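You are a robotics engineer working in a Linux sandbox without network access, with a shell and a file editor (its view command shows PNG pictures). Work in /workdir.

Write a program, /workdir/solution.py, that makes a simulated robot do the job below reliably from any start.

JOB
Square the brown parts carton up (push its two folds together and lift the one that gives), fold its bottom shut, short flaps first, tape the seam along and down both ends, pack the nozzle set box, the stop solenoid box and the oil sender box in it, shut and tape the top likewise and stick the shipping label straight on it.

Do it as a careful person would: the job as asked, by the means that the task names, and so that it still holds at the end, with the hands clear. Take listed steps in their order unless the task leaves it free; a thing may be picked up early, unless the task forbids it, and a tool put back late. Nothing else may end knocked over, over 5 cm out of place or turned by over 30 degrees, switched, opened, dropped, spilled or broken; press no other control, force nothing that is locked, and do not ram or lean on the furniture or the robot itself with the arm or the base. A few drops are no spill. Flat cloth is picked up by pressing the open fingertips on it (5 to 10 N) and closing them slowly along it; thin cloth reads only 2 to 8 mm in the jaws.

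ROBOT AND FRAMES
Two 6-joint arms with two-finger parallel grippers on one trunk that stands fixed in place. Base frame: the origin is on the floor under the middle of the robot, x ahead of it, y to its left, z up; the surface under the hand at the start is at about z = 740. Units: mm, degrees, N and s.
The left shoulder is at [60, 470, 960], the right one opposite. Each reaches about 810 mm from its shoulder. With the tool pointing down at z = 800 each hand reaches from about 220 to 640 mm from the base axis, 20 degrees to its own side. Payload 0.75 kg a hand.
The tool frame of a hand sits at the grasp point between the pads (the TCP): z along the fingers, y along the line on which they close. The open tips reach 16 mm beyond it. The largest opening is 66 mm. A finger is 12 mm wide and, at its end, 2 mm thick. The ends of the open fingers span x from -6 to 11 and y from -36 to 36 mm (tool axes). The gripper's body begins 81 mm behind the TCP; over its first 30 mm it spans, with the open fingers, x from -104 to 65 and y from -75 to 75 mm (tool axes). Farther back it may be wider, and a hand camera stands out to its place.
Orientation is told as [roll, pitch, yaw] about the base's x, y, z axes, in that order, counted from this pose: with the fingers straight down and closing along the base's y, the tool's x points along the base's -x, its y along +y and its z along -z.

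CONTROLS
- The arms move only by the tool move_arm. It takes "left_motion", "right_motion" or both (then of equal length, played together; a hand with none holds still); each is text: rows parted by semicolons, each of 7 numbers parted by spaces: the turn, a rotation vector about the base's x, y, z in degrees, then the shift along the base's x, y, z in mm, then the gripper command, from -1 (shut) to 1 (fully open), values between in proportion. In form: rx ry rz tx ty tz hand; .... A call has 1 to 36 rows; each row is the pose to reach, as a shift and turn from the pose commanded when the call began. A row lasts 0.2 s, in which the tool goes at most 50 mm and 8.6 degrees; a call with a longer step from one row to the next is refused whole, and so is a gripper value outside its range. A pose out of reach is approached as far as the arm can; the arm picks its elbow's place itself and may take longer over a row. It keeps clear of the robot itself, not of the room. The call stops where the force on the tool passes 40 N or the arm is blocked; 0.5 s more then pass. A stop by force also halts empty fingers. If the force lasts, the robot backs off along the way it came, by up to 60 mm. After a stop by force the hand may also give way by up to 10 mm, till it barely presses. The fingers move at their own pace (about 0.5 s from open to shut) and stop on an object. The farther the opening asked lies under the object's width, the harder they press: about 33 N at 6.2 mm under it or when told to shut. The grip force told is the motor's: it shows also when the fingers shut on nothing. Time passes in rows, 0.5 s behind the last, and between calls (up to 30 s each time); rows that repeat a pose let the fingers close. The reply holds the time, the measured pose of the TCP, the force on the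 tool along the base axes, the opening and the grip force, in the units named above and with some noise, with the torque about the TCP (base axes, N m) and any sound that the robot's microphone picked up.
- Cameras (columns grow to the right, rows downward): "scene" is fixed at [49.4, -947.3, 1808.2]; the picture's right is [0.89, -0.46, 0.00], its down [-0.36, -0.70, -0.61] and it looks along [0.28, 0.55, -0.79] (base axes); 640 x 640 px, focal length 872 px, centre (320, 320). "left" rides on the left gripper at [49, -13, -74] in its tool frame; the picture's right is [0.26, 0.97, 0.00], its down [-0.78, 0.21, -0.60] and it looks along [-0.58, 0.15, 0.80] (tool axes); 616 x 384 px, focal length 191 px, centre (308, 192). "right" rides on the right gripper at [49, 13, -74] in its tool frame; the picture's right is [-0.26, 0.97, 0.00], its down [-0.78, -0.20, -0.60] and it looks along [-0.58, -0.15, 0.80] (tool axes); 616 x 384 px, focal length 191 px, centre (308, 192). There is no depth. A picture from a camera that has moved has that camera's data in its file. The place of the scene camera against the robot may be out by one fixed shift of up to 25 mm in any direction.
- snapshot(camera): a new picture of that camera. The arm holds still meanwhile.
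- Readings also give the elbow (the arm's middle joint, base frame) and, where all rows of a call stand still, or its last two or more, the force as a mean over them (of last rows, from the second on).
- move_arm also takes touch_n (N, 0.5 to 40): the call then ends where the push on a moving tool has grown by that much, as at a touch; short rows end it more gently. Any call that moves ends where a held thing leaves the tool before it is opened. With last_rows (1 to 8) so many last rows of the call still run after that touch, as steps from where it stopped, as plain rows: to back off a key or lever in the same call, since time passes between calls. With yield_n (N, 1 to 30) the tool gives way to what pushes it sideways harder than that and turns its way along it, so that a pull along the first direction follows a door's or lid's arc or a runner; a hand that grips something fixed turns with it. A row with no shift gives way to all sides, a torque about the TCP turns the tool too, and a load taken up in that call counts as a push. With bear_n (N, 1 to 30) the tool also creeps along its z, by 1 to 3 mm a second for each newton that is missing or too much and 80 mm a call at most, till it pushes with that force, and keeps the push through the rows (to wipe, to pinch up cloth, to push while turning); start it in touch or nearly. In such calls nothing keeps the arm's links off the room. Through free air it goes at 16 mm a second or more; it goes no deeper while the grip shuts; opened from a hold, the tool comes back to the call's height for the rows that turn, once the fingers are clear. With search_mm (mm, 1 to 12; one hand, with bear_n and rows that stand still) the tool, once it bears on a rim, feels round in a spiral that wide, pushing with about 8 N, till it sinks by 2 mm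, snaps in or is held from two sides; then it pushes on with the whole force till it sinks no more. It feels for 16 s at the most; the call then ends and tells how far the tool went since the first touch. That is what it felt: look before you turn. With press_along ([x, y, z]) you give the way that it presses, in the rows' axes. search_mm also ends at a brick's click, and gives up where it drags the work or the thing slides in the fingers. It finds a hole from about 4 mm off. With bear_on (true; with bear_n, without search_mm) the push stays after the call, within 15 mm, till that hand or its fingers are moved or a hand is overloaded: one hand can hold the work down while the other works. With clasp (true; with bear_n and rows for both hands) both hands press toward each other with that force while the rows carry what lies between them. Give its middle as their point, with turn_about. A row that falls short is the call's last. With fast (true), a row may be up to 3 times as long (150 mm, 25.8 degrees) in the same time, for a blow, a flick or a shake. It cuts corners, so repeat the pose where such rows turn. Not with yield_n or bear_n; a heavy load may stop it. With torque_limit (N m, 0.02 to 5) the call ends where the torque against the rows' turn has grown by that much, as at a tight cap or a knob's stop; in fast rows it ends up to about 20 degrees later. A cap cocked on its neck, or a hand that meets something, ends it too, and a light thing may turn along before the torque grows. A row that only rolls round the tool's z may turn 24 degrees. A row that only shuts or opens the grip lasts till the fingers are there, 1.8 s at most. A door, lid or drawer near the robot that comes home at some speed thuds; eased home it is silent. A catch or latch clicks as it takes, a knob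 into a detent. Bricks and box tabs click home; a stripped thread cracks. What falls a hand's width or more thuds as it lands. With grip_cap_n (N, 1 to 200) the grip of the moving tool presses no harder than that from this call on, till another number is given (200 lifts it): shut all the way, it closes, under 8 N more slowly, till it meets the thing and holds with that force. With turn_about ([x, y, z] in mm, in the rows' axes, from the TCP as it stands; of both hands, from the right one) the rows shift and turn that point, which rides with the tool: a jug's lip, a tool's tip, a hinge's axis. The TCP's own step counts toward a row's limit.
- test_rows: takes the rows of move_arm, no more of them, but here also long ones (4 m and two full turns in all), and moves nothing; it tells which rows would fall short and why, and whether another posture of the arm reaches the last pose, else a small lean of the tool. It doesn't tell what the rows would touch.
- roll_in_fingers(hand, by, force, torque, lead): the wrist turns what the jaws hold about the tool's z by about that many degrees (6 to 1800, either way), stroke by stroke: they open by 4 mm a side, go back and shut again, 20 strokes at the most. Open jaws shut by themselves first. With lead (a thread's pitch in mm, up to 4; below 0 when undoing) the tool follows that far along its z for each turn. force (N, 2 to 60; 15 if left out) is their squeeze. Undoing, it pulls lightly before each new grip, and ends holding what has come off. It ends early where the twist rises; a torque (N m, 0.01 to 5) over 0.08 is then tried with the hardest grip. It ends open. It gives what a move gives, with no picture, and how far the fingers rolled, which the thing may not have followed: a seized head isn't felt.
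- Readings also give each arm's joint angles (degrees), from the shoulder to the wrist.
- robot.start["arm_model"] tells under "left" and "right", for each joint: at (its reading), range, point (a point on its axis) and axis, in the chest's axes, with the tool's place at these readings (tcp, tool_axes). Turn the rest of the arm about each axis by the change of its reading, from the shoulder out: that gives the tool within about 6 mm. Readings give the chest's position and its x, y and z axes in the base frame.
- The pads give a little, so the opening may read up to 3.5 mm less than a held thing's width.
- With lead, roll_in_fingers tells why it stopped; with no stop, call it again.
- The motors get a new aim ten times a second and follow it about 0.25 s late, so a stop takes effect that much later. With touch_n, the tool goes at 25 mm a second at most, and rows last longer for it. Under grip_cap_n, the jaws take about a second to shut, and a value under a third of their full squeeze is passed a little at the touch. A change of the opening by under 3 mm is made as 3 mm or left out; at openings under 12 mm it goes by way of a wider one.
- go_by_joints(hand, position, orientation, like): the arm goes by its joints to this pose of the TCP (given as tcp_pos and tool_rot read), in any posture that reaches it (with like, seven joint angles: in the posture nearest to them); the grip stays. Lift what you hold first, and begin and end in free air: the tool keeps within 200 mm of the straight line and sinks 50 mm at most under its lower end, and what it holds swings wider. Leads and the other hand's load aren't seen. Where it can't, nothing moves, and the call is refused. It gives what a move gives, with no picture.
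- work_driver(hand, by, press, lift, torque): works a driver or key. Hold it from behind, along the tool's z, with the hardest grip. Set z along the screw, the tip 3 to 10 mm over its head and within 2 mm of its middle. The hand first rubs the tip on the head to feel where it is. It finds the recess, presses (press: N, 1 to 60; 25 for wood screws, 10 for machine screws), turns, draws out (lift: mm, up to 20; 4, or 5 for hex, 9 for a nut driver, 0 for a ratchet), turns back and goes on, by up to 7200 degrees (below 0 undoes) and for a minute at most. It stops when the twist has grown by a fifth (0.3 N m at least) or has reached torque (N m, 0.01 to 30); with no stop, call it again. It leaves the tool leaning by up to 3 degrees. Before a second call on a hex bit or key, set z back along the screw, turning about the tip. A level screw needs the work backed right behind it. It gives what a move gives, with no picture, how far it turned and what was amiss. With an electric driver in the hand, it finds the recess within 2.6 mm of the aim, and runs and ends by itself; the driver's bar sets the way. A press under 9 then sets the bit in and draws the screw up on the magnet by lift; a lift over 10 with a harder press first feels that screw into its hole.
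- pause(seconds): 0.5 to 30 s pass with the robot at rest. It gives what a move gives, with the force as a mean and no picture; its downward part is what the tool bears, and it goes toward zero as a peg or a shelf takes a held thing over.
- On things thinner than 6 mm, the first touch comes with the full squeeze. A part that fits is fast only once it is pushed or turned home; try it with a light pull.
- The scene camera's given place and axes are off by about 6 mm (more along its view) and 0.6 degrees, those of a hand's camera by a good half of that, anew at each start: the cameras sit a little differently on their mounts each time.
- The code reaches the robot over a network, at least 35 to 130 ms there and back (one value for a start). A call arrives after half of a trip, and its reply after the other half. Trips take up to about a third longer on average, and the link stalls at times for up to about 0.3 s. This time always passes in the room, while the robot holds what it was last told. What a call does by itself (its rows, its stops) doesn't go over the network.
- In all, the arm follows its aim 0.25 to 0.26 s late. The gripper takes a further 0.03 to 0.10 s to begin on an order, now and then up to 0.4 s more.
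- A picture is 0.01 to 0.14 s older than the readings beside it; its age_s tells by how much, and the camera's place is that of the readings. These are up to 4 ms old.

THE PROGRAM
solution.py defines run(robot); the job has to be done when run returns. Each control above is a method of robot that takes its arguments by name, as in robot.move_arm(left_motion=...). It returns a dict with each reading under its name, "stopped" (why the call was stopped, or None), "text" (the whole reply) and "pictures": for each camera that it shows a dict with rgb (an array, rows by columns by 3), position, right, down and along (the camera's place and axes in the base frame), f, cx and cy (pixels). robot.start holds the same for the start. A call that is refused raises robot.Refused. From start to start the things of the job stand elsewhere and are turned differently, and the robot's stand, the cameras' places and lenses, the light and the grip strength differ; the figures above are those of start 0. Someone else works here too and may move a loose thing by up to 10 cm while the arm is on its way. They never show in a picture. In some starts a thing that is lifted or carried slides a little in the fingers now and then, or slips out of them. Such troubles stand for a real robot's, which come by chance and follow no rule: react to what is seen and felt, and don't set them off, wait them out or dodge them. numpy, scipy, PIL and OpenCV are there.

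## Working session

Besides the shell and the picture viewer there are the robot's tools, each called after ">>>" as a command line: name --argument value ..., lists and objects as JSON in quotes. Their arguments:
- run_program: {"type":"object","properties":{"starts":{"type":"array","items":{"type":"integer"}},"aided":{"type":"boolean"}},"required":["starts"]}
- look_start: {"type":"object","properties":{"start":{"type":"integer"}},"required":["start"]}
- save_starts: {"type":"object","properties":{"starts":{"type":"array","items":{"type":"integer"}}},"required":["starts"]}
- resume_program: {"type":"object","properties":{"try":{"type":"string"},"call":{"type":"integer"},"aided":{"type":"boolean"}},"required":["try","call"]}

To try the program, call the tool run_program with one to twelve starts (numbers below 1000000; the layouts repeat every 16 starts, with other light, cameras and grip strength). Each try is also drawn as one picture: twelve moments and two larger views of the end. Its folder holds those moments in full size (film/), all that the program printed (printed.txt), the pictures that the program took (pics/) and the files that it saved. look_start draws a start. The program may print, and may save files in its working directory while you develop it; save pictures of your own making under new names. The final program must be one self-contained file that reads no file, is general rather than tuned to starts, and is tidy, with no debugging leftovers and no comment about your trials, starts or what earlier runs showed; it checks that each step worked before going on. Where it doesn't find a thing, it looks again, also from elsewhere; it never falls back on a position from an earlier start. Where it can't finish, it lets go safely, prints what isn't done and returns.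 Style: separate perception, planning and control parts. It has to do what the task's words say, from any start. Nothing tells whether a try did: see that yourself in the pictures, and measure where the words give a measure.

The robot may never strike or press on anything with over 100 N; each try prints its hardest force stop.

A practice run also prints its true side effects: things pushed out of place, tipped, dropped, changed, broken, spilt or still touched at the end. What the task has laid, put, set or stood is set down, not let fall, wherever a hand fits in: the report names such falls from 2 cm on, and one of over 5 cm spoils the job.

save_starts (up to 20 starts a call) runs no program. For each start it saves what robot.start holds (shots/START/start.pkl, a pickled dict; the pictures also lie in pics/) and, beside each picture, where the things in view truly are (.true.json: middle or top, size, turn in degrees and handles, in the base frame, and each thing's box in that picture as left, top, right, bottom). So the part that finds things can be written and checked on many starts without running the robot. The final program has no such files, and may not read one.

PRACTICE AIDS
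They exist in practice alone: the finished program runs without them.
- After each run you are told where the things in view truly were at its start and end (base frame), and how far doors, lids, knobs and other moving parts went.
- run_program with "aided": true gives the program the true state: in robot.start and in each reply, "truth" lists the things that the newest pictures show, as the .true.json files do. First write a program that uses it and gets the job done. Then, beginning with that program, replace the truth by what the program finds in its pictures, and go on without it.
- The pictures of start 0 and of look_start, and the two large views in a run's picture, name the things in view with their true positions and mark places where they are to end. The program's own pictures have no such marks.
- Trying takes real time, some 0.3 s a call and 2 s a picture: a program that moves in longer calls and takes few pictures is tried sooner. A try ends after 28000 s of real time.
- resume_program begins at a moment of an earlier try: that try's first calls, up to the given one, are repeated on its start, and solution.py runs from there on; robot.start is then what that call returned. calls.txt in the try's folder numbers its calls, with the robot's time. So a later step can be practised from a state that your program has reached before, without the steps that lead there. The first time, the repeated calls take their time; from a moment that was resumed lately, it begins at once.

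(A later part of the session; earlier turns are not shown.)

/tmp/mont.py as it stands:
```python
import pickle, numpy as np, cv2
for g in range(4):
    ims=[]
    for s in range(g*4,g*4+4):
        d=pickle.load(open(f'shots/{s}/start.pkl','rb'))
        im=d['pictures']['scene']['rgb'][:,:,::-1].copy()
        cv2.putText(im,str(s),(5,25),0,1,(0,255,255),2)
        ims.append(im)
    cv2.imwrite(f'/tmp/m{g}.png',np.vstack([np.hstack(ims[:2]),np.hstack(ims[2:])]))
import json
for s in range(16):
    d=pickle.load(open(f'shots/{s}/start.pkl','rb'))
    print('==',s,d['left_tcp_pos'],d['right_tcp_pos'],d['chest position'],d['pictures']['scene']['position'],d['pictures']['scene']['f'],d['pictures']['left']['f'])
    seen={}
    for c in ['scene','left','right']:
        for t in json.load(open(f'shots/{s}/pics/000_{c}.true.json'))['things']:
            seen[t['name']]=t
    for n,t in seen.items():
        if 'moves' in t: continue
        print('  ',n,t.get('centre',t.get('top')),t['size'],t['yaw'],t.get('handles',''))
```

```bash
cd /workdir; cat src/see.py; cat dev/vis.py; cat /tmp/d1.py
```

```text
# ======================================================================================
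# Perception: pictures
# ======================================================================================

# Ranges of hue (degrees) and saturation in white-balanced log-chroma, and of brightness against the table.
COLOURS = {"card": ((-78, -42), (0.2, 1.3), (0.16, 9)), "tape": ((-71, -54), (0.6, 2), (0.16, 9)),
           "orange": ((-54, -25), (0.55, 3), (0.16, 9)), "yellow": ((-105, -72), (0.55, 4), (0.16, 9)),
           "green": ((-170, -125), (0.33, 3), (0.16, 9)), "blue": ((118, 155), (0.28, 0.9), (0.2, 9)),
           "white": ((-181, 181), (-1, 0.2), (1.12, 9)), "dark": ((-181, 181), (-1, 0.5), (0, 0.58))}
LABELLED = ("orange", "yellow", "green")
CELL = 4.0


def chroma(rgb):
    return np.log((rgb[..., [0, 2]] + 4) / (rgb[..., [1]] + 4))


def pixel(values):
    return np.round(values * 16).astype(np.int32)


def outline(points):
    """Indices of the convex hull's corners, in the order that puts the outside to the edge's right."""
    return cv2.convexHull(points.astype(np.float32), clockwise=False, returnPoints=False)[:, 0]


def level_grid(xs, ys, z):
    return np.stack(np.meshgrid(np.arange(*xs, CELL), np.arange(*ys, CELL), [z]), -1)[:, :, 0]


def blobs(mask, least=12):
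    """The outer contours of a mask's patches, small gaps bridged, largest first."""
    closed = cv2.morphologyEx(mask.astype(np.uint8), cv2.MORPH_CLOSE, np.ones((5, 5), np.uint8))
    contours = cv2.findContours(closed, cv2.RETR_EXTERNAL, cv2.CHAIN_APPROX_NONE)[0]
    return sorted((c for c in contours if cv2.contourArea(c) >= least), key=cv2.contourArea, reverse=True)


class Picture:
    """A picture with its camera. `doubt` bounds the error of the camera's pose: a turn about `pivot`, a shift."""

    def __init__(self, data, position, axes, pivot, doubt):
        self.rgb = cv2.GaussianBlur(np.asarray(data["rgb"], np.float32), (0, 0), 0.6)
        self.size = self.rgb.shape[:2]
        self.f, self.centre = data["f"], vec(data["cx"], data["cy"]) - 0.5
        self.position, self.axes, self.pivot, self.doubt = position, axes, pivot, np.repeat(doubt, 3)
        self.hidden = np.zeros(self.size, np.uint8)
        self.masks = {}

    def placed(self, error):
        """The camera's position and axes after a turn (degrees) about the pivot and a shift."""
        R = from_rotvec(error[:3])
        return self.pivot + R @ (self.position - self.pivot) + error[3:], self.axes @ R.T

    def correct(self, error):
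        self.position, self.axes = self.placed(error)

    def project(self, points, error=None):
        """Pixel coordinates; points behind the camera give NaN."""
        position, axes = (self.position, self.axes) if error is None else self.placed(error)
        q = (points - position) @ axes.T
        return self.centre + self.f * q[..., :2] / np.where(q[..., 2:] > 5, q[..., 2:], np.nan)

    def sample(self, layer, pixels, outside=0):
        flat = np.nan_to_num(pixels, nan=-99).clip(-99, 9999).astype(np.float32).reshape(-1, pixels.shape[-2], 2)
        values = cv2.remap(layer, flat, None, cv2.INTER_LINEAR, borderValue=(outside,) * 3)
        return values.reshape(pixels.shape[:-1] + layer.shape[2:])

    def shows(self, points):
        return self.sample(self.hidden, self.project(points), 1) == 0

    def silhouette(self, solids):
        mask = np.zeros(self.size, np.uint8)
        for solid in solids:
            corners = self.project(solid)
            corners = corners[~np.isnan(corners[:, 0])].clip(-4000, 4000)
            if len(corners) > 2:
                cv2.fillConvexPoly(mask, pixel(corners[outline(corners)]), 1, shift=4)
        return mask

    def table_colour(self):
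        """The chroma and brightness of the grey table."""
        grid = level_grid((255, 650), (-600, 300), TABLE)
        colours = self.sample(self.rgb, self.project(grid))[self.shows(grid)]
        colours = colours[colours[:, 1] > 60]
        tints, grey = chroma(colours), np.zeros(2)
        for radius in (0.25, 0.15, 0.08, 0.05):
            near = np.linalg.norm(tints - grey, axis=1) < radius
            if near.sum() < 30:
                return None
            grey = np.median(tints[near], axis=0)
        return grey, float(np.median(colours[near, 1]))

    def balance(self, grey, brightness):
        tint = (chroma(self.rgb) - grey).astype(np.float32)
        self.saturation = np.hypot(tint[..., 0], tint[..., 1])
        self.hue = np.degrees(np.arctan2(tint[..., 1], tint[..., 0]))
        self.value = self.rgb.max(axis=2) / brightness

    def mask(self, colour):
        if colour not in self.masks:
            found = 1 - self.hidden
            for layer, (low, high) in zip((self.hue, self.saturation, self.value), COLOURS[colour]):
                found &= (layer > low) & (layer < high)
            if colour in LABELLED:
                for blob in blobs(found):
                    cv2.fillConvexPoly(found, cv2.convexHull(blob), 1)
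            self.masks[colour] = found.astype(np.float32)
        return self.masks[colour]


# ======================================================================================
# Perception: fitting a model's outline to pictures
# ======================================================================================

def outline_samples(picture, parts, error, spacing=5.0):
    """Points on the outline of each colour: vertex pairs, blend, pixel, outward normal and colour."""
    starts = np.cumsum([0] + [len(solid) for _, solid in parts])
    pixels = picture.project(np.vstack([solid for _, solid in parts]), error)
    hulls = {i: starts[i] + outline(pixels[starts[i]:starts[i + 1]]) for i in range(len(parts))
             if not np.isnan(pixels[starts[i]:starts[i + 1]]).any()}
    rows = []
    for i, hull in hulls.items():
        for a, b in zip(hull, np.roll(hull, -1)):
            n = min(150, int(norm(pixels[b] - pixels[a]) / spacing + 0.5)) if parts[i][0] else 0
            rows += [(a, b, (k + 0.5) / n, i) for k in range(n)]
    rows = np.array(rows).reshape(-1, 4)
    a, b, blend, owner = rows[:, 0].astype(int), rows[:, 1].astype(int), rows[:, 2:3], rows[:, 3].astype(int)
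    along = pixels[b] - pixels[a]
    normals = along[:, ::-1] * (1, -1) / np.linalg.norm(along, axis=1, keepdims=True)
    points = pixels[a] + blend * along
    keep = np.ones(len(rows), bool)
    colours = np.array([parts[i][0] for i in owner])
    for i, hull in hulls.items():
        edges = pixels[np.roll(hull, -1)] - pixels[hull]
        offsets = (points + 1.5 * normals)[:, None] - pixels[hull]
        inside = (offsets[..., 0] * edges[:, 1] - offsets[..., 1] * edges[:, 0] < 0).all(axis=1)
        keep &= ~(inside & (owner != i) & ((colours == parts[i][0]) | (parts[i][0] is None)))
    return a[keep], b[keep], blend[keep], points[keep], normals[keep], colours[keep]


def edge_offsets(picture, colour, points, normals, reach):
    """How far along each normal the colour ends (NaN if it doesn't), and whether that could be seen."""
    steps = np.arange(-reach - 3, reach + 4)
    lines = points[:, None] + normals[:, None] * steps[:, None]
    profile = picture.sample(picture.mask(colour), lines)
    blind = picture.sample(picture.hidden, lines, 1) > 0
    index = np.arange(3, len(steps) - 3)
    inner = (profile[:, index - 3] + profile[:, index - 2] + profile[:, index - 1]) / 3
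    outer = (profile[:, index + 3] + profile[:, index + 2] + profile[:, index + 1]) / 3
    drop = np.where(blind[:, index + 3] | blind[:, index - 3], 0, inner - outer)
    best = np.argmax(drop - 0.25 * np.abs(steps[index]) / reach, axis=1)
    rows = np.arange(len(points))
    window = picture.sample(picture.rgb, lines)[rows[:, None], best[:, None] + np.arange(7)]
    contrast = window[:, 0] - window[:, -1]
    share = ((window - window[:, -1:]) * contrast[:, None]).sum(axis=2) / ((contrast ** 2).sum(axis=1)[:, None] + 1)
    offsets = steps[index][best] - 3.5 + share.clip(0, 1).sum(axis=1)
    return np.where(drop[rows, best] > 0.55, offsets, np.nan), ~blind[:, reach:reach + 7].any(axis=1)


class Fit:
    """The parameters at which a model's outline best matches some pictures.

    `model(parameters)` gives a list of (colour, convex solid); a colour of None only hides. The
    cameras' poses are corrected along with the parameters, within their doubt and the covariance `shared`.
    """

    def __init__(self, model, guess, spread, pictures, reaches=(14, 10, 6, 4, 3, 3), shared=0.0):
        self.model, self.pictures, n = model, pictures, len(guess)
        self.prior = np.concatenate([guess, np.zeros(6 * len(pictures))])
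        covariance = np.diag(np.concatenate([spread, *(picture.doubt for picture in pictures)]) ** 2.0)
        covariance[n:, n:] += shared
        self.stiffness = np.linalg.inv(covariance)
        self.state = self.prior.copy()
        for reach in reaches:
            self.step(n, reach)
        self.values, self.errors = self.state[:n], self.state[n:].reshape(-1, 6)
        self.sigma = np.sqrt(np.diag(self.covariance))[:n]

    def step(self, n, reach):
        def vertices(values):
            return np.vstack([solid for _, solid in self.model(values)])

        values = self.state[:n]
        parts, here = self.model(values), vertices(values)
        nudged = [vertices(values + 0.1 * change) for change in np.eye(n)]
        jacobians, offsets, self.seen, self.matched = [np.zeros((0, len(self.state)))], [[]], [], []
        for k, picture in enumerate(self.pictures):
            own = slice(n + 6 * k, n + 6 * k + 6)
            error = self.state[own]
            a, b, blend, points, normals, colours = outline_samples(picture, parts, error)
            found, seen = np.full(len(a), np.nan), np.zeros(len(a), bool)
            for colour in set(colours):
                these = colours == colour
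                found[these], seen[these] = edge_offsets(picture, colour, points[these], normals[these], reach)
            self.seen.append(int(seen.sum()))
            self.matched.append(int((seen & (np.abs(found) < 2.5)).sum()))
            J = np.zeros((len(a), len(self.state)))
            moved = [picture.project(other, error) for other in nudged]
            moved += [picture.project(here, error + 0.1 * change) for change in np.eye(6)]
            for column, pixels in zip([*range(n), *range(own.start, own.stop)], moved):
                J[:, column] = ((pixels[a] + blend * (pixels[b] - pixels[a]) - points) * normals).sum(axis=1) / 0.1
            usable = ~np.isnan(found + J.sum(axis=1))
            jacobians.append(J[usable])
            offsets.append(found[usable])
        J, offsets = np.vstack(jacobians), np.concatenate(offsets)
        change = np.zeros(len(self.state))
        for scale in (reach, reach / 2, reach / 4, reach / 4):
            weights = 0.25 / (1 + ((offsets - J @ change) / scale) ** 2)
            self.covariance = np.linalg.inv(J.T @ (J * weights[:, None]) + self.stiffness)
            change = self.covariance @ (J.T @ (weights * offsets) + self.stiffness @ (self.prior - self.state))
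        self.state = self.state + change

    @property
    def agreement(self):
        """The share of the visible outline that the pictures bear out."""
        return sum(self.matched) / (sum(self.seen) + 5)


# ======================================================================================
# Perception: finding things
# ======================================================================================

WORKTOP = (140, 720), (-760, 480)


def plan_view(pictures, colour, z, area):
    """For each cell of a level grid, the share of the pictures in which it has this colour."""
    grid = level_grid(*area, z)
    votes, views = np.zeros(grid.shape[:2], np.float32), np.zeros(grid.shape[:2], np.float32)
    for picture in pictures:
        votes += picture.sample(picture.mask(colour), picture.project(grid))
        views += picture.shows(grid)
    return votes / np.maximum(views, 1)


def scan(pictures, patches, yaws, area=WORKTOP):
    """The pose (x, y, yaw) at which patches (colour, z, weight, x range, y range) fit best, and its score."""
    views = {key: plan_view(pictures, *key, area) for key in {patch[:2] for patch in patches}}
    half = int(max(np.abs(patch[3:]).max() for patch in patches) * 1.42 / CELL) + 1
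    best = -np.inf, None
    for yaw in yaws:
        score = 0
        for colour, z, weight, xs, ys in patches:
            corners = placed(block(xs, ys, (0,)), 0, turn(Z, yaw))[[0, 1, 3, 2], :2] / CELL + half
            kernel = cv2.fillConvexPoly(np.zeros((2 * half + 1,) * 2, np.float32), pixel(corners), 1, shift=4)
            score = score + weight * cv2.filter2D(views[colour, z], -1, kernel / kernel.sum(),
                                                  borderType=cv2.BORDER_CONSTANT)
        row, column = np.unravel_index(np.argmax(score), score.shape)
        if score[row, column] > best[0]:
            best = float(score[row, column]), vec(area[0][0] + column * CELL, area[1][0] + row * CELL, yaw)
    return best[::-1]


def rectangle(colour, z, xs, ys, margin):
    """Patches that score 1 for a rectangle of a colour with none of it around."""
    wider = (xs[0] - margin, xs[1] + margin), (ys[0] - margin, ys[1] + margin)
    ratio = np.ptp(wider[0]) * np.ptp(wider[1]) / (np.ptp(xs) * np.ptp(ys))
    return [(colour, z, 1 + 0.5 / (ratio - 1), xs, ys), (colour, z, -0.5 * ratio / (ratio - 1), *wider)]


def around(point, reach):
    return (point[0] - reach, point[0] + reach), (point[1] - reach, point[1] + reach)


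def best_fit(model, guesses, spread, pictures):
    return max((Fit(model, guess, spread, pictures) for guess in guesses), key=lambda fit: sum(fit.matched))


def sure(fit, agreement=0.6, sigma=(4, 4, 5)):
    """The fitted parameters, or None unless the pictures bear them out and pin them down."""
    return fit.values if fit.agreement > agreement and (fit.sigma[:3] < sigma).all() else None


def spot_flat_carton(pictures):
    return scan(pictures, rectangle("card", TABLE + 9, (-99, 241), (-120, 120), 30), range(-180, 0, 6))[0]


def find_flat_carton(pictures):
    """Of the two ways in which the outline fits, the one whose slots lie on dark lines."""
    def slot_brightness(pose):
        lines = [Frame((*pose[:2], TABLE + 9), pose[2]).at(u, side * v)
                 for u in range(34, 49) for side in (1, -1) for v in range(60, 112, 4)]
        lines = np.reshape(lines, (15, -1, 3))
        values = [np.where(picture.shows(lines), picture.sample(picture.value, picture.project(lines)), np.nan)
                  for picture in pictures]
        ratios = np.concatenate([value.min(axis=0) / value.max(axis=0) for value in values])
        return np.mean([1, *ratios[~np.isnan(ratios)]])

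    def reversed_pose(pose):
        return vec(*Frame((*pose[:2], 0), pose[2]).at(142, 0)[:2], wrap(pose[2] + 180))

    pose = Fit(flat_carton, spot_flat_carton(pictures), (30, 30, 10), pictures).values
    return sure(Fit(flat_carton, min(pose, reversed_pose(pose), key=slot_brightness), (10, 10, 5), pictures))


def find_box(name, pictures, area=WORKTOP):
    colour, length, width, height = BOXES[name]
    patches = rectangle(colour, TABLE + height / 2, (-length / 2, length / 2), (-width / 2, width / 2), 25)
    pose, score = scan(pictures, patches, range(0, 180, 15), area)
    if score < 0.3:
        return None
    return sure(best_fit(box_model(name), [pose + (0, 0, d) for d in (0, 45, 90, -45)], (30, 30, 45), pictures))


def find_gun(pictures):
    patches = [("blue", GUN_LEVEL, 0.4, (-148, -28), (-28, -7)), ("blue", GUN_LEVEL + 26, 0.3, (14, 60), (-16, 30)),
               ("tape", GUN_LEVEL + 12, 0.6, (-15, 89), (-45, 59))]
    pose, score = scan(pictures, patches, range(0, 360, 8))
    return sure(Fit(gun_model, pose, (30, 30, 15), pictures)) if score > 0.45 else None


def find_label(pictures):
    patches = [("white", LABEL_LEVEL, 0.5, (-50, 50), (-31, 31))]
    for xs, ys in (((-15, 88), (35, 56)), ((-15, 88), (-56, -35)), ((55, 88), (-35, 35))):
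        patches += [("dark", LABEL_LEVEL, 0.17, xs, ys), ("white", LABEL_LEVEL, -0.17, xs, ys)]
    pose, score = scan(pictures, patches, range(0, 360, 10))
    return sure(Fit(label_model(LABEL_LEVEL), pose, (15, 15, 10), pictures), 0.45) if score > 0.35 else None


# ======================================================================================
# Perception: the cameras and their calibration
# ======================================================================================

JOINT_DOUBT = vec(1.0, 0.6, 0.6, 2.5, 1.5, 3.5)
MOUNT_DOUBT, SCENE_DOUBT = np.repeat((0.35, 1.0), 3), np.repeat((0.7, 15.0), 3)


class Shot:
    """A raw picture, with each arm's joint readings and opening at that time."""

    def __init__(self, camera, data, arms):
        self.camera, self.data, self.arms = camera, data, arms
        self.position = vec(*data["position"])
        self.axes = np.array([data["right"], data["down"], data["along"]], float)


def moved(mount, error):
    return mount[0] + error[3:], mount[1] @ from_rotvec(error[:3]).T


class Eyes:
    """Turns shots into pictures whose cameras stand where they truly stood."""

    def __init__(self, shots):
        """`shots` must show the table in each camera, and the open fingers in the hands' own."""
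        self.offsets = {hand: np.zeros(6) for hand in HANDS}
        self.scene_error = np.zeros(6)
        self.told_mounts, self.mounts, self.light = {}, {}, {}
        for camera in ("scene", *HANDS):
            own = [shot for shot in shots if shot.camera == camera]
            if camera in HANDS:
                self.told_mounts[camera] = self.mounts[camera] = self.mount_as_told(own)
            colours = [colour for colour in (self.unbalanced(shot).table_colour() for shot in own) if colour]
            self.light[camera] = [np.median(part, axis=0) for part in zip(*colours or [(np.zeros(2), 140)])]
            if camera in HANDS:
                self.mounts[camera] = self.mount_by_fingers(own)

    @staticmethod
    def mount_as_told(shots):
        poses = [forward_kinematics(shot.camera, shot.arms[shot.camera][0]) for shot in shots]
        u, _, v = np.linalg.svd(sum(shot.axes @ R for shot, (_, R) in zip(shots, poses)))
        return np.median([(shot.position - p) @ R for shot, (p, R) in zip(shots, poses)], axis=0), u @ v

    def mount_by_fingers(self, shots):
        """The fingers stand still in their own camera while the background changes."""
        camera, mount = shots[0].camera, self.told_mounts[shots[0].camera]
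        rgb = np.percentile([shot.data["rgb"] for shot in shots], 70, axis=0)
        picture = Picture({**shots[0].data, "rgb": rgb}, *mount, mount[0], (0.35, 5.0))
        tips = picture.project(block((3,), (-33, 33), (0,))).mean(axis=0).astype(int)
        picture.hidden[:] = 1
        picture.hidden[tips[1] - 50:tips[1] + 95, tips[0] - 135:tips[0] + 135] = 0
        picture.balance(*self.light[camera])
        wedges = [("dark", wedge) for wedge in finger_wedges(FULL_OPENING)]
        fit = Fit(lambda _: wedges, [], [], [picture], (16, 14, 10, 6, 4, 3, 3))
        return moved(mount, fit.errors[0]) if fit.agreement > 0.6 else mount

    def joints(self, shot, hand):
        q = shot.arms[hand][0]
        if hand == shot.camera:
            position, axes = self.told_mounts[hand]
            R = shot.axes.T @ axes
            q = nearest_joints(hand, shot.position - R @ position, R, q)
        return q + self.offsets[hand]

    def unbalanced(self, shot):
        poses = {hand: (*forward_kinematics(hand, self.joints(shot, hand)), shot.arms[hand][1]) for hand in HANDS}
        solids = [solid for hand in HANDS if hand != shot.camera for solid in arm_solids(hand, *poses[hand])]
        if shot.camera in HANDS:
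            (p, R, opening), (position, axes) = poses[shot.camera], self.mounts[shot.camera]
            picture = Picture(shot.data, p + R @ position, axes @ R.T, p, (0.3, 1.5))
            solids += [placed(solid, p, R) for solid in finger_solids(opening)]
        else:
            position, axes = moved((shot.position, shot.axes), self.scene_error)
            picture = Picture(shot.data, position, axes, position, (0.05, 1.0))
        picture.hidden = picture.silhouette(solids)
        return picture

    def picture(self, shot):
        picture = self.unbalanced(shot)
        picture.balance(*self.light[shot.camera])
        return picture

    def sensitivity(self, shot):
        """How the camera's error follows from those of the left arm, the right arm and the scene camera."""
        gain = np.zeros((6, 30))
        if shot.camera in HANDS:
            first, q = 12 * HANDS.index(shot.camera), self.joints(shot, shot.camera)
            p, R = forward_kinematics(shot.camera, q)
            for i, change in enumerate(np.eye(6)):
                there, turned = forward_kinematics(shot.camera, q + 0.1 * change)
                gain[:, first + i] = np.concatenate([rotvec(turned @ R.T), there - p]) / 0.1
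            gain[:, first + 6:first + 12] = np.kron(np.eye(2), R)
        else:
            gain[:, 24:] = np.eye(6)
        return gain

    def calibrate(self, shots, things):
        """Corrects the joints' zero points and the cameras so that all shots agree on (model, pose) pairs."""
        def model(values):
            return [part for (one, _), pose in zip(things, values.reshape(-1, 3)) for part in one(pose)]

        pictures = [self.picture(shot) for shot in shots]
        gain = np.vstack([self.sensitivity(shot) for shot in shots])
        doubt = np.diag(np.concatenate([JOINT_DOUBT, MOUNT_DOUBT] * 2 + [SCENE_DOUBT]) ** 2)
        guess = np.concatenate([pose for _, pose in things])
        fit = Fit(model, guess, np.full(len(guess), 30.0), pictures, (28, 22, 16, 12, 8, 5, 4, 3, 3),
                  gain @ doubt @ gain.T)
        change = doubt @ gain.T @ fit.stiffness[len(guess):, len(guess):] @ fit.errors.ravel()
        for hand, own in zip(HANDS, change[:24].reshape(2, 12)):
            self.offsets[hand] = self.offsets[hand] + own[:6]
            position, axes = self.mounts[hand]
            self.mounts[hand] = moved((from_rotvec(own[6:9]) @ position, axes), own[6:])
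        self.scene_error = self.scene_error + change[24:]
        return fit
import pickle,json,glob,sys,time,os
for _n in ('geo','things','see','plan'): exec(compile(open('/workdir/src/%s.py'%_n).read(),_n+'.py','exec'))
np.set_printoptions(precision=1,suppress=True,linewidth=170)
def load(run):
    out=[]
    with open(f'/workdir/runs/{run}/shots.pkl','rb') as f:
        while True:
            try: n,c,d,arms,T=pickle.load(f)
            except EOFError: return out
            d['rgb']=cv2.imdecode(d['rgb'],1); s=Shot(c,d,arms); s.n=n; s.T=T; out.append(s)
def alltruth(S):
    T={}
    for s in S: T.update(s.T)
    return T
def draw(P,parts,err=None,scale=1,hid=True,im=None,col=None):
    if im is None:
        im=cv2.resize(P.rgb[:,:,::-1].clip(0,255).astype(np.uint8),None,fx=scale,fy=scale,interpolation=cv2.INTER_CUBIC)
        if hid:
            cs,_=cv2.findContours(P.hidden,cv2.RETR_LIST,cv2.CHAIN_APPROX_SIMPLE); cv2.drawContours(im,[(c*scale).astype(np.int32) for c in cs],-1,(255,0,255),1)
    if parts:
        a,b,bl,pts,nr,cols=outline_samples(P,parts,err,3)
        for c in set(cols):
            k=cols==c; off,seen=edge_offsets(P,c,pts[k],nr[k],3)
            for p,o,s in zip(pts[k],off,seen):
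                if np.abs(p).max()<3000: cv2.circle(im,tuple(pixel((p+.5)*scale-.5).tolist()),10,col or ((0,255,0) if abs(o)<2.5 else (0,0,255) if s else (255,128,0)),-1,cv2.LINE_AA,4)
    return im
def tile(ims,cols,out='/tmp/m.png',scale=1):
    h=max(i.shape[0] for i in ims); w=max(i.shape[1] for i in ims)
    ims=[np.pad(i,((0,h-i.shape[0]),(0,w-i.shape[1]),(0,0))) for i in ims]
    while len(ims)%cols: ims.append(ims[0]*0)
    im=np.vstack([np.hstack(ims[i:i+cols]) for i in range(0,len(ims),cols)])
    cv2.imwrite(out,cv2.resize(im,None,fx=scale,fy=scale,interpolation=cv2.INTER_AREA))
pv=lambda t:vec(*t['centre'][:2],t['yaw'])
exec(open('/workdir/dev/vis.py').read())
def err(p,t,per=360):
    if p is None: return 'NONE'
    d=p-pv(t); d[2]=wrap(d[2],per); return '%.0f,%.0f,%.0f'%tuple(d)
LAY={}
for st in (0,1,3,4,8,9,10,11,12,13,14,15):
    S=load(f'072_start{st}'); T=alltruth(S); t0=time.time()
    LAY[st]={n:pv(T[n]).tolist() for n in T if 'carton ' not in n}
    E=Eyes(S); P=[E.picture(s) for s in S]
    f1=E.calibrate(S,[(flat_carton,spot_flat_carton(P))]); P=[E.picture(s) for s in S]
    def findall(P): return dict(carton=find_flat_carton(P),gun=find_gun(P),label=find_label(P),**{n:find_box(n,P) for n in BOXES})
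    D=findall(P); M=dict(carton=flat_carton,gun=gun_model,label=label_model(LABEL_LEVEL),**{n:box_model(n) for n in BOXES})
    ks=[k for k in D if D[k] is not None]
    f2=E.calibrate(S,[(M[k],D[k]) for k in ks]); D.update(zip(ks,f2.values.reshape(-1,3)))
    if D['label'] is not None: D['label']=D['label']-(0,0,90)
    print(st,'%.2f %.2f'%(f1.agreement,f2.agreement),'C',err(D['carton'],T['carton']),'G',err(D['gun'],T['blue tape gun']),'L',err(D['label'],T['shipping label']),'B',*[err(D[n],T[n],180) for n in BOXES],E.offsets['left'],E.offsets['right'],round(time.time()-t0,1),LAY[st].get('leaflet'))
json.dump(LAY,open('/workdir/dev/lay.json','w'))
```

```bash
cd /workdir; cat dev/sq0.py; for f in e1 e2 e3 e4 e6 e7; do echo "#### $f"; cat dev/$f.py; done; cat dev/log.sh dev/last.sh dev/mont.py
```

```text
def sc(d): return math.sin(math.radians(d)),math.cos(math.radians(d))
class Sq:
    def __init__(s,o,yaw):
        s.o=vec(o[0],o[1],740); s.u=turn(Z,yaw)@X; s.v=np.cross(Z,s.u)
    def P(s,uu,vv,z): return s.o+uu*s.u+vv*s.v+z*Z
    def L(s,uu,z,t=22):
        si,k=sc(t); R=tool_axes(s.u*si-Z*k,s.v); return (s.P(uu-6*k,0,z+6*si)-16*R[:,2],R,-1)
    def R(s,uu,z,t=35):
        si,k=sc(t); R=tool_axes(-s.u*si-Z*k,-s.v); return (s.P(uu+6*k,0,z+6*si)-16*R[:,2],R,-1)
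    def arc(s,ang,c,zr,t=35):
        si,k=sc(ang); d=unit([200+140*k,140*si])
        return s.R(100+140*k-c*d[0],zr+140*si-c*d[1]+3,t)
def open_up(a,q):
    a.go(left=q.L(-115,60),right=q.R(255,60))
    a.go(left=q.L(-115,20),right=q.R(255,20),step=20);a.go(left=q.L(-115,-2),right=q.R(255,-2),step=5,hold=2)
    zl=a.pose('left')[0][2]-q.L(0,0)[0][2]; zr=a.pose('right')[0][2]-q.R(0,0)[0][2]; print(round(zl,1),round(zr,1))
    a.go(left=q.L(-100,zl-3),right=q.R(240,zr-4),step=5)
    a.go(left=q.L(-94,zl-4),right=q.R(226,zr-4),step=5)
    prev=2
    for ang,c in [(15,20),(30,14),(50,10)]:
        a.go(right=[q.arc(x,c,zr) for x in np.linspace(prev,ang,4)[1:]],step=8); prev=ang
    return zl,zr
def tip(p,R,g=-1): return (p-16*R[:,2],R,g)
def notch(q,ang,zr,c=0,w=30,du=0):
    si,k=sc(ang); b=90-ang/2; t=min(b,55); st,kt=sc(t)
    R=tool_axes(-q.u*st-Z*kt,-q.u*kt+Z*st)
    if R[0,0]>0: R=R@turn(Z,180)
    depth=min(w/2/math.tan(math.radians(ang/2)),25); sb,kb=sc(b)
    return tip(q.P(101+(142-c)*k-depth*sb+du,0,zr+3+(142-c)*si-depth*kb),R,w/33-1)
class St:
    def __init__(s,c,yaw,h): s.o=vec(c[0],c[1],h); s.e=turn(Z,yaw)@X; s.n=np.cross(Z,s.e)
    def P(s,x,y,z): return s.o+x*s.e+y*s.n+z*Z
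    def hold(s,t,r=48,g=-1,dz=0):
        si,k=sc(t); return (s.P(0,72+r*si,r*k+dz),turn(s.e,-t)@tool_axes(-Z,s.n),g)
def shorts(a,q):
    RR=tool_axes(-Z,q.e)
    if RR[1,0]<0: RR=RR@turn(Z,180)
    F=lambda sg,s_,h:tip(q.P(sg*(102-s_),-5,h),RR)
    p,R,_=q.hold(12,100)
    a.go(left=[(q.P(0,110,130),R,.4),(q.P(0,75,95),R,.4)],right=(q.P(-130,-60,160),RR,-1))
    a.go(left=(q.P(0,75,48),R,.4),step=10); a.go(left=(None,None,-1),hold=3); a.show('pinch'); a.state()
    a.go(left=[q.hold(t,dz=-6) for t in (15,25,35)],step=6); a.show('bent'); a.state()
    for sg in (-1,1):
        a.go(right=[F(sg,-25,110),F(sg,-25,42)])
        a.go(right=[F(sg,25,40),F(sg,40,15),F(sg,35,-15)],step=10); a.show(); a.state()
        a.go(right=F(sg,34,-45),step=5); a.show(); a.state()
        a.go(right=[F(sg,34,-20),F(sg,34,120)],step=20); a.state()
def pusher(q,d,half,s_,h,t,g):
    si,k=sc(t); z=-d*si-Z*k; x=-d*k+Z*si
    R=np.column_stack([x,np.cross(z,x),z])
    return tip(q.o+d*(half-s_)+Z*h,R,g)
def both(a,q,d,half,pts,t,g,**kw):
    return a.go(right=[pusher(q,d,half,s_,h,t,g) for s_,h in pts],left=[pusher(q,-d,half,s_,h,t,g) for s_,h in pts],**kw)
#### e1
def pusher(f,d,half,s_,h,t,w):
    z=-d*sin(t)-Z*cos(t); x=-d*cos(t)+Z*sin(t)
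    return (f.origin+d*(half-s_)+Z*h,np.column_stack([x,np.cross(z,x),z]),w)
def both(r,f,d,half,pts,t,w,**kw):
    return r.move(right=[pusher(f,d,half,s_,h,t,w) for s_,h in pts],left=[pusher(f,-d,half,s_,h,t,w) for s_,h in pts],**kw)
#### e2
GP=vec(-40,-17.5,0); GR=turn(Y,-10)@TOOL_DOWN; ROLLER=vec(141.5,-52,0)
HELD=turn(Y,-18)@TOOL_DOWN
def gun_pose(f,x,z,lean,y=0):
    G=np.column_stack([-Z,f.x,-f.y])@turn(Z,-lean); R=G@HELD
    return (f.at(x,y,z)+G@(GP-ROLLER)+16*R[:,2],R)
def pick_gun(r):
    r.travel(right=(vec(420,-420,1000),TOOL_DOWN,50))
    g=truth(r,'right')['blue tape gun']; G=turn(Z,g['yaw']); o=vec(*g['centre']); log(g)
    D=G@GR; p=o+G@GP+16*D[:,2]
    r.travel(right=(p-D[:,2]*80,D,50)); r.move(right=(p,D),step=10,free=True)
    r.move(right=(None,None,0),dwell=5); show(r,'gun','r')
    r.move(right=(p+[0,0,150],D),step=15,free=True); show(r,'lift','r'); log(truth(r,'right')['blue tape gun'])
def holder(f,x,h,t=40,w=60):
    return (f.at(x,0,h),tool_axes(f.x*sin(t)-Z*cos(t),f.y),w)
def roller_true(T,f):
    g=T.get('blue tape gun')
    if not g: return None
    c=f.local(vec(*g['centre'])); d=f.local(vec(*g['handles'][0]))-c
    lean=math.degrees(math.atan2(d[0],d[2]))+10.66; side=math.degrees(math.asin(d[1]/94.6))
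    G=turn(X,-side)@np.column_stack([-Z,X,-Y])@turn(Z,-lean)
    return 'roller %s lean %.0f side %.0f'%(fm(c+G@ROLLER),lean,side)
#### e3
def test(r,hand,poses):
    p0,R0=r.arms[hand].command
    rows=';'.join(' '.join('%.2f'%v for v in (*rotvec(R@R0.T),*(p-p0-TIP*(R-R0)[:,2]),-1)) for p,R in poses)
    try: t=r.robot.test_rows(**{hand+'_motion':rows})['text']
    except r.robot.Refused as e: t='REFUSED '+str(e)
    return t
#### e4
HELD=turn(Y,-38)@TOOL_DOWN
def swung(w,x,z,l,d):
    return gun_pose(Frame(w.at(x,0,0),w.yaw+d),-10,z+8,l)
def straight_wrist(w,x,z):
    def off(v):
        q=inverse_kinematics('right',*swung(w,x,z,*v)); return [q[4]*cos(q[3]),q[4]*sin(q[3])]
    return least_squares(off,[-45,0]).x
def side_hold(f,x,y,h,t=30,w=40):
    return (f.at(x,y,h),tool_axes(-f.y*sin(t)-Z*cos(t),f.x),w)
def gun_true(T):
    g=T.get('blue tape gun'); c=vec(*g['centre']); d=vec(*g['handles'][0])-c
    return c,d
def gun_in_tool(r,cam='scene'):
    T=truth(r,cam)
    if 'blue tape gun' not in T: T=truth(r,'right')
    c,d=gun_true(T); a=r.right
    dt=a.R.T@d; ct=a.R.T@(c-a.p)
    return 'c_tool %s pitch %.1f pry %.1f'%(fm(ct),math.degrees(math.atan2(-dt[2],dt[0])),math.degrees(math.asin(dt[1]/94.6)))
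class Gun:
    def __init__(s,r):
        T=truth(r)
        if 'blue tape gun' not in T: T=truth(r,'right')
        c,d=gun_true(T); a=r.right; dt=unit(a.R.T@d)
        # gun axes in the tool
        y0=Y-dt*(dt@Y); y0=unit(y0); z=unit(np.cross(-dt,y0)); x=turn(z,-10.66)@(-dt)
        s.G=np.column_stack([x,np.cross(z,x),z]); s.roller=a.R.T@(c-a.p)+s.G@ROLLER
        log('gun',s.G.round(2).tolist(),s.roller)
    def pose(s,w,x,z,l,d=0,y=0):
        f=Frame(w.origin,w.yaw+d)
        R=np.column_stack([-Z,f.x,-f.y])@turn(Z,-l)@s.G.T
        return (w.at(x,y,z)-R@s.roller,R)
    def straight(s,w,x,z):
        def off(v):
            q=inverse_kinematics('right',*s.pose(w,x,z,*v)); return [q[4]*cos(q[3]),q[4]*sin(q[3])]
        return least_squares(off,[-45,0]).x
def press(r,name,pose,d,want,first=0,most=25):
    a=r.arms[name]; k=first
    while True:
        r.move(**{name:(pose[0]+d*k,*pose[1:])},step=6)
        lag=a.lag()@d
        if lag>want-1.5 or k>=most: break
        k+=max(3,want-max(lag,0))
    log('press',name,round(k),round(lag,1),fm(a.force)); return k-lag
class Gun0(Gun):
    def __init__(s):
        u,_,v=np.linalg.svd(np.array([[-0.79, 0.04, -0.61], [0.05, 1.0, 0.0], [0.61, -0.03, -0.79]])); s.G=u@v; s.roller=vec(-154.4,-27.9,100.7)
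#### e6
def clasp_hand(c,f,side,roll,gap,t=5):
    d=f.y*side
    z=-d*cos(t)-Z*sin(t)
    R=turn(z*-side,-roll)@np.column_stack([f.x,np.cross(z,f.x),z])
    return (c+d*gap-R[:,0]*3,R,0)
#### e7
BOX={'nozzle set box':(105,40,32),'stop solenoid box':(85,50,45),'oil sender box':(60,40,40)}
def box_true(r,name,cams=('scene','left','right')):
    for c in cams:
        T=truth(r,c)
        if name in T: return Frame((*T[name]['centre'][:2],740),T[name]['yaw']),T[name]
def down(xdir): return np.column_stack([xdir,np.cross(-Z,xdir),-Z])
def stage(r,name):
    b,_=box_true(r,name); h=BOX[name][2]
    if b.origin[0]<245:
        r.travel(left=(b.at(0,0,h+60),TOOL_DOWN,0)); r.move(left=(b.at(0,0,h-4),TOOL_DOWN),step=8); r.move(left=(b.at(0,0,h-4)+vec(25,-50,0),TOOL_DOWN),step=10); show(r,'drag','l')
        r.move(left=(b.at(0,0,h+60)+vec(25,-50,0),TOOL_DOWN),free=True); b,t=box_true(r,name); log(t['centre'],t['yaw'])
    opts=[]
    for s in (1,-1):
        R=down(b.x*s); q=inverse_kinematics('left',b.at(0,0,20),R)
        for s2 in (1,-1):
            R2=down(Y*s2); q2=inverse_kinematics('left',vec(315,25,760),R2); opts.append((max(abs(q[5]),abs(q2[5]))+abs(q[5]-q2[5])*.3,R,R2))
    _,R,R2=min(opts,key=lambda o:o[0])
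    r.travel(left=(b.at(0,0,h+70),R,66)); r.settle(left=(b.at(0,0,h+15),R)); r.move(left=(b.at(0,0,h-20),R),step=12,free=True)
    r.move(left=(None,None,0),dwell=3); show(r,'grip','l')
    r.move(left=(b.at(0,0,h+70),R),step=20,dwell=3,free=True); show(r,'lift','l')
    r.travel(left=(vec(315,25,740+h+60),R2,0)); r.move(left=(vec(315,25,740+h-10),R2),free=True); r.move(left=(vec(315,25,740+h-22),R2),step=5); show(r,'set','l')
    r.move(left=(None,None,66),dwell=2); r.move(left=(vec(315,25,740+h+70),R2),free=True); r.travel(left=(vec(280,300,950),R2,66))
def pack(r,name,w,e,off):
    b,t=box_true(r,name); h=BOX[name][2]; d=b.x if b.x[1]>0 else -b.x; log(t['centre'],t['yaw'])
    R=down(d); p=b.origin-d*off
    r.travel(right=(p+Z*190,turn(X,15)@R,66)); r.move(right=(p+Z*(h+15),R),free=True); r.settle(right=(p+Z*(h+12),R)); r.move(right=(p+Z*(h-15),R),step=10,free=True)
    r.move(right=(None,None,0),dwell=3); show(r,'grip','r')
    R2=down(w.y); fl=747.5+h-15
    r.move(right=[(p+Z*120,turn(X,8)@R),(p+Z*235-Y*30,turn(X,20)@R),(vec(*w.at(e,-12)[:2],975),R2)],step=30,free=True); log(truth(r,'right').get(name,{}).get('centre'))
    r.settle(right=(vec(*w.at(e,-12)[:2],930),R2)); r.move(right=(vec(*w.at(e,-12)[:2],fl+25),R2),step=15); show(r,'in','r')
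    r.move(right=(vec(*w.at(e,-12)[:2],fl-3),R2),step=5); show(r,'set','r')
    r.move(right=(None,None,min(66,BOX[name][1]+14)),dwell=2); state(r,'right',('carton',name))
    return R2
def shove(r,w,R,name,e0,sg):
    P=lambda e,z:(vec(*w.at(e,-8)[:2],z),R)
    top=747.5+BOX[name][2]
    r.move(right=P(e0,top+14),step=12); r.move(right=(*P(-sg*14,top+14),0),step=10,dwell=2); r.move(right=P(-sg*14,top-14),step=8); show(r,'beside','r')
    r.move(right=P(sg*10,top-14),step=6); r.move(right=(*P(sg*10,top-14),33),dwell=1); r.move(right=(*P(sg*10,top-14),66),dwell=2); show(r,'pushed','r')
    r.move(right=[(*P(0,top-10),50),P(0,950)],step=20,free=True)
#!/bin/bash
D=${1:-$(/workdir/dev/last.sh)}; awk '/^     /{sub(/^ +/," ");printf "%s",$0;next}{printf "\n%s",$0}END{print ""}' $D/log.txt
#!/bin/bash
ls -d /workdir/runs/* | tail -1
import sys, cv2, numpy as np
# usage: mont.py out cols scale files...
out,cols,sc=sys.argv[1],int(sys.argv[2]),float(sys.argv[3])
ims=[]
for f in sys.argv[4:]:
    crop=None
    if '@' in f: f,c=f.split('@'); crop=[int(x) for x in c.split(',')]
    im=cv2.imread(f)
    if crop: im=im[crop[1]:crop[3],crop[0]:crop[2]]
    im=cv2.resize(im,None,fx=sc,fy=sc,interpolation=cv2.INTER_CUBIC if sc>1 else cv2.INTER_AREA)
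    cv2.putText(im,f.split('/')[-1][:-4],(3,14),0,.5,(0,255,255),1); ims.append(im)
h=max(i.shape[0] for i in ims); w=max(i.shape[1] for i in ims)
ims=[np.pad(i,((0,h-i.shape[0]),(0,w-i.shape[1]),(0,0))) for i in ims]
while len(ims)%cols: ims.append(ims[0]*0)
cv2.imwrite(out,np.vstack([np.hstack(ims[i:i+cols]) for i in range(0,len(ims),cols)]))
```

View /workdir/start0/pics/000_scene.png

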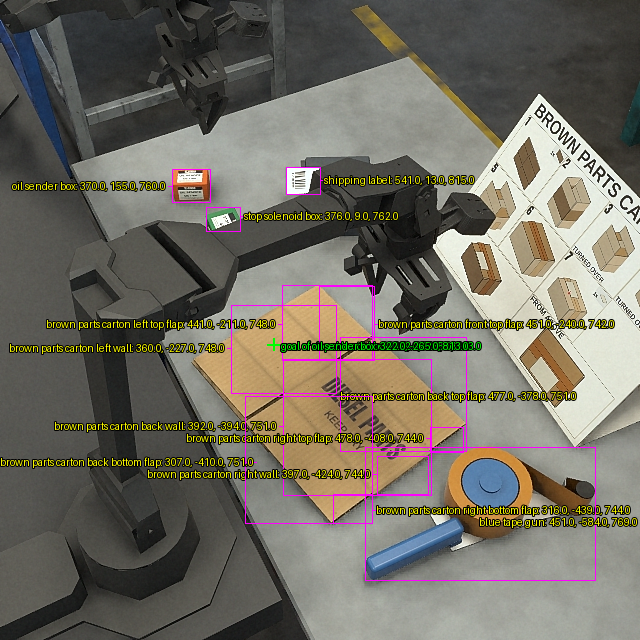

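```bash
cd /workdir; ls runs | tr '\n' ' '; echo; for r in 019 020 024; do d=$(ls -d runs/${r}* | head -1); echo "### $d"; awk '/^def run/{f=1} f' $d/solution.py; done
```

```text
002_start0 003_start0 004_start6 005_start3 006_start2 007_start2 008_start2 009_start2 010_start2 011_start2 012_start0 013_start0 014_start0 015_start0 016_start0 017_start2 018_start2 019_start2 020_start2 021_start2 022_start2 023_start2 024_start2 025_start2 026_start2 027_start2 027_start21 027_start38 028_start2 029_start2 030_start2 031_start2 032_start2 033_start2 034_start2 035_start2 036_start2 037_start2 038_start2 039_start2 040_start2 041_start2 042_start2 043_start2 044_start2 045_start2 046_start2 047_start2 048_start2 049_start2 050_start2 051_start2 052_start2 053_start2 054_start2 055_start2 056_start2 057_start2 058_start2 059_start2 060_start2 061_start2 062_start2 063_start2 064_start2 065_start2 066_start2 067_start2 068_start2 069_start2 070_start2 071_start5 071_start6 071_start7 072_start0 072_start1 072_start10 072_start11 072_start12 072_start13 072_start14 072_start15 072_start3 072_start4 072_start8 072_start9 
### runs/019_start2
def run(robot):
    a=Arms(robot); q=Sq((391,-59),-95); a.cmd['left']=q.L(-94,1.8)[:2]; a.cmd['right']=q.arc(50,10,3.9)[:2]; a.grip={'left':-1,'right':-1}
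    a.go(right=q.R(165,105,50),step=8); a.show(); a.state()
    RR=tool_axes(-q.u,Z)
    if RR[0,0]>0: RR=tool_axes(-q.u,-Z)
    Rp=lambda uu,z,g=.5:tip(q.P(uu,0,z),RR,g)
    a.go(right=[q.R(160,100,70),Rp(160,105,-1)],left=[q.L(-110,80,30),q.L(-104,99,55)],rot=6); a.show('ready'); a.state()
    a.go(right=Rp(150,105),hold=2); a.show(); a.state()
    for uu in (120,103):
        a.go(right=Rp(uu,105),step=10); a.show(uu); a.state()
    a.go(right=(None,None),left=(None,None),hold=8,bear_n=8,clasp=True); a.show('clasp'); print(a.now['text']); a.state()
    a.go(right=(a.cmd['right'][0]+Z*70,None),left=(a.cmd['left'][0]+Z*70,None),step=8,bear_n=8,clasp=True); a.show('up'); a.state()
    a.go(right=(None,turn(-q.u,90)@a.cmd['right'][1]),left=(None,None),rot=5,bear_n=8,clasp=True); a.show('rot'); print(a.state().get('carton'))
### runs/020_start2
def run(robot):
    a=Arms(robot); q=Sq((391,-59),-95); a.cmd['left']=q.L(-94,1.8)[:2]; a.cmd['right']=q.arc(50,10,3.9)[:2]; a.grip={'left':-1,'right':-1}
    zl,zr=5.8,3.9
    a.go(left=q.L(-98,zl-3,35),rot=4)
    a.go(right=[q.arc(x,8,zr-10) for x in (60,70,80)],step=10); a.state()
    a.go(right=[q.arc(x,6,zr-10) for x in (65,50,35)]+[q.arc(30,-30,zr)],step=15); a.state()
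    a.go(right=notch(q,30,zr,du=45)); a.show(); a.state()
    a.go(right=[notch(q,x,zr,4) for x in (35,45,60,75,88)],step=10); a.show('88'); a.state()
    a.go(right=notch(q,88,zr,12),step=4); a.show('press'); a.state()
    a.go(left=[q.L(-130,20,35),q.L(-170,200,35)]); a.show('left off'); a.state()
    for x in (100,115,130):
        a.go(right=notch(q,x,zr,12),step=8); a.show(x); a.state()
    for x in (145,160,172):
        a.go(right=notch(q,x,zr,12,du=142*(sc(130)[1]-sc(x)[1])),step=8); a.show(x); a.state()
    a.go(right=[notch(q,x,zr,0,du=142*(sc(130)[1]-sc(x)[1])) for x in (150,130)]+[notch(q,110,zr,0),notch(q,100,zr,-50)],step=10); a.show(x); a.state()
### runs/024_start2
def run(robot):
    a=Arms(robot); q=Sq((390,-56),-87); a.grip['left']=-1
    R0=tool_axes(q.v,-Z); Rp=lambda d:turn(-q.u,d)@R0
    a.go(left=([330,250,1000],tool_axes([-0.2,-.8,-.55],[-1,0,0]),1))
    a.go(right=[([330,-200,1010],tool_axes([0.2,0.2,-1],[-1,0,0]),0),(q.P(15,-160,200),Rp(30),0.5),(q.P(15,-150,146),Rp(16),.5)]); a.show(); a.snap('right')
    a.go(right=[(q.P(15,-105,144),Rp(10)),(q.P(15,-70,144),R0)],step=15);a.settle(right=(q.P(15,-54,148),R0)); a.show('in'); a.state()
    a.go(right=(None,None,-1),hold=4); a.show('grip'); a.state()
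    R2=TOOL_DOWN
    a.go(right=[(q.P(15,-54,200),R0),(q.P(15,-40,270),Rp(35))],step=20,rot=5); a.show(); print(a.state().get('carton'))
    a.go(right=[(q.P(15,0,270),Rp(90)),([370,-132,980],R2)],step=20,rot=5); a.show(); print(a.state().get('carton'))
    a.go(right=([370,-132,912],R2),step=5,hold=2); a.show(); print(a.state().get('carton'))
    a.go(right=(None,None,0),hold=3); a.go(right=([370,-132,1050],R2)); a.show(); print(a.state().get('carton'))
```

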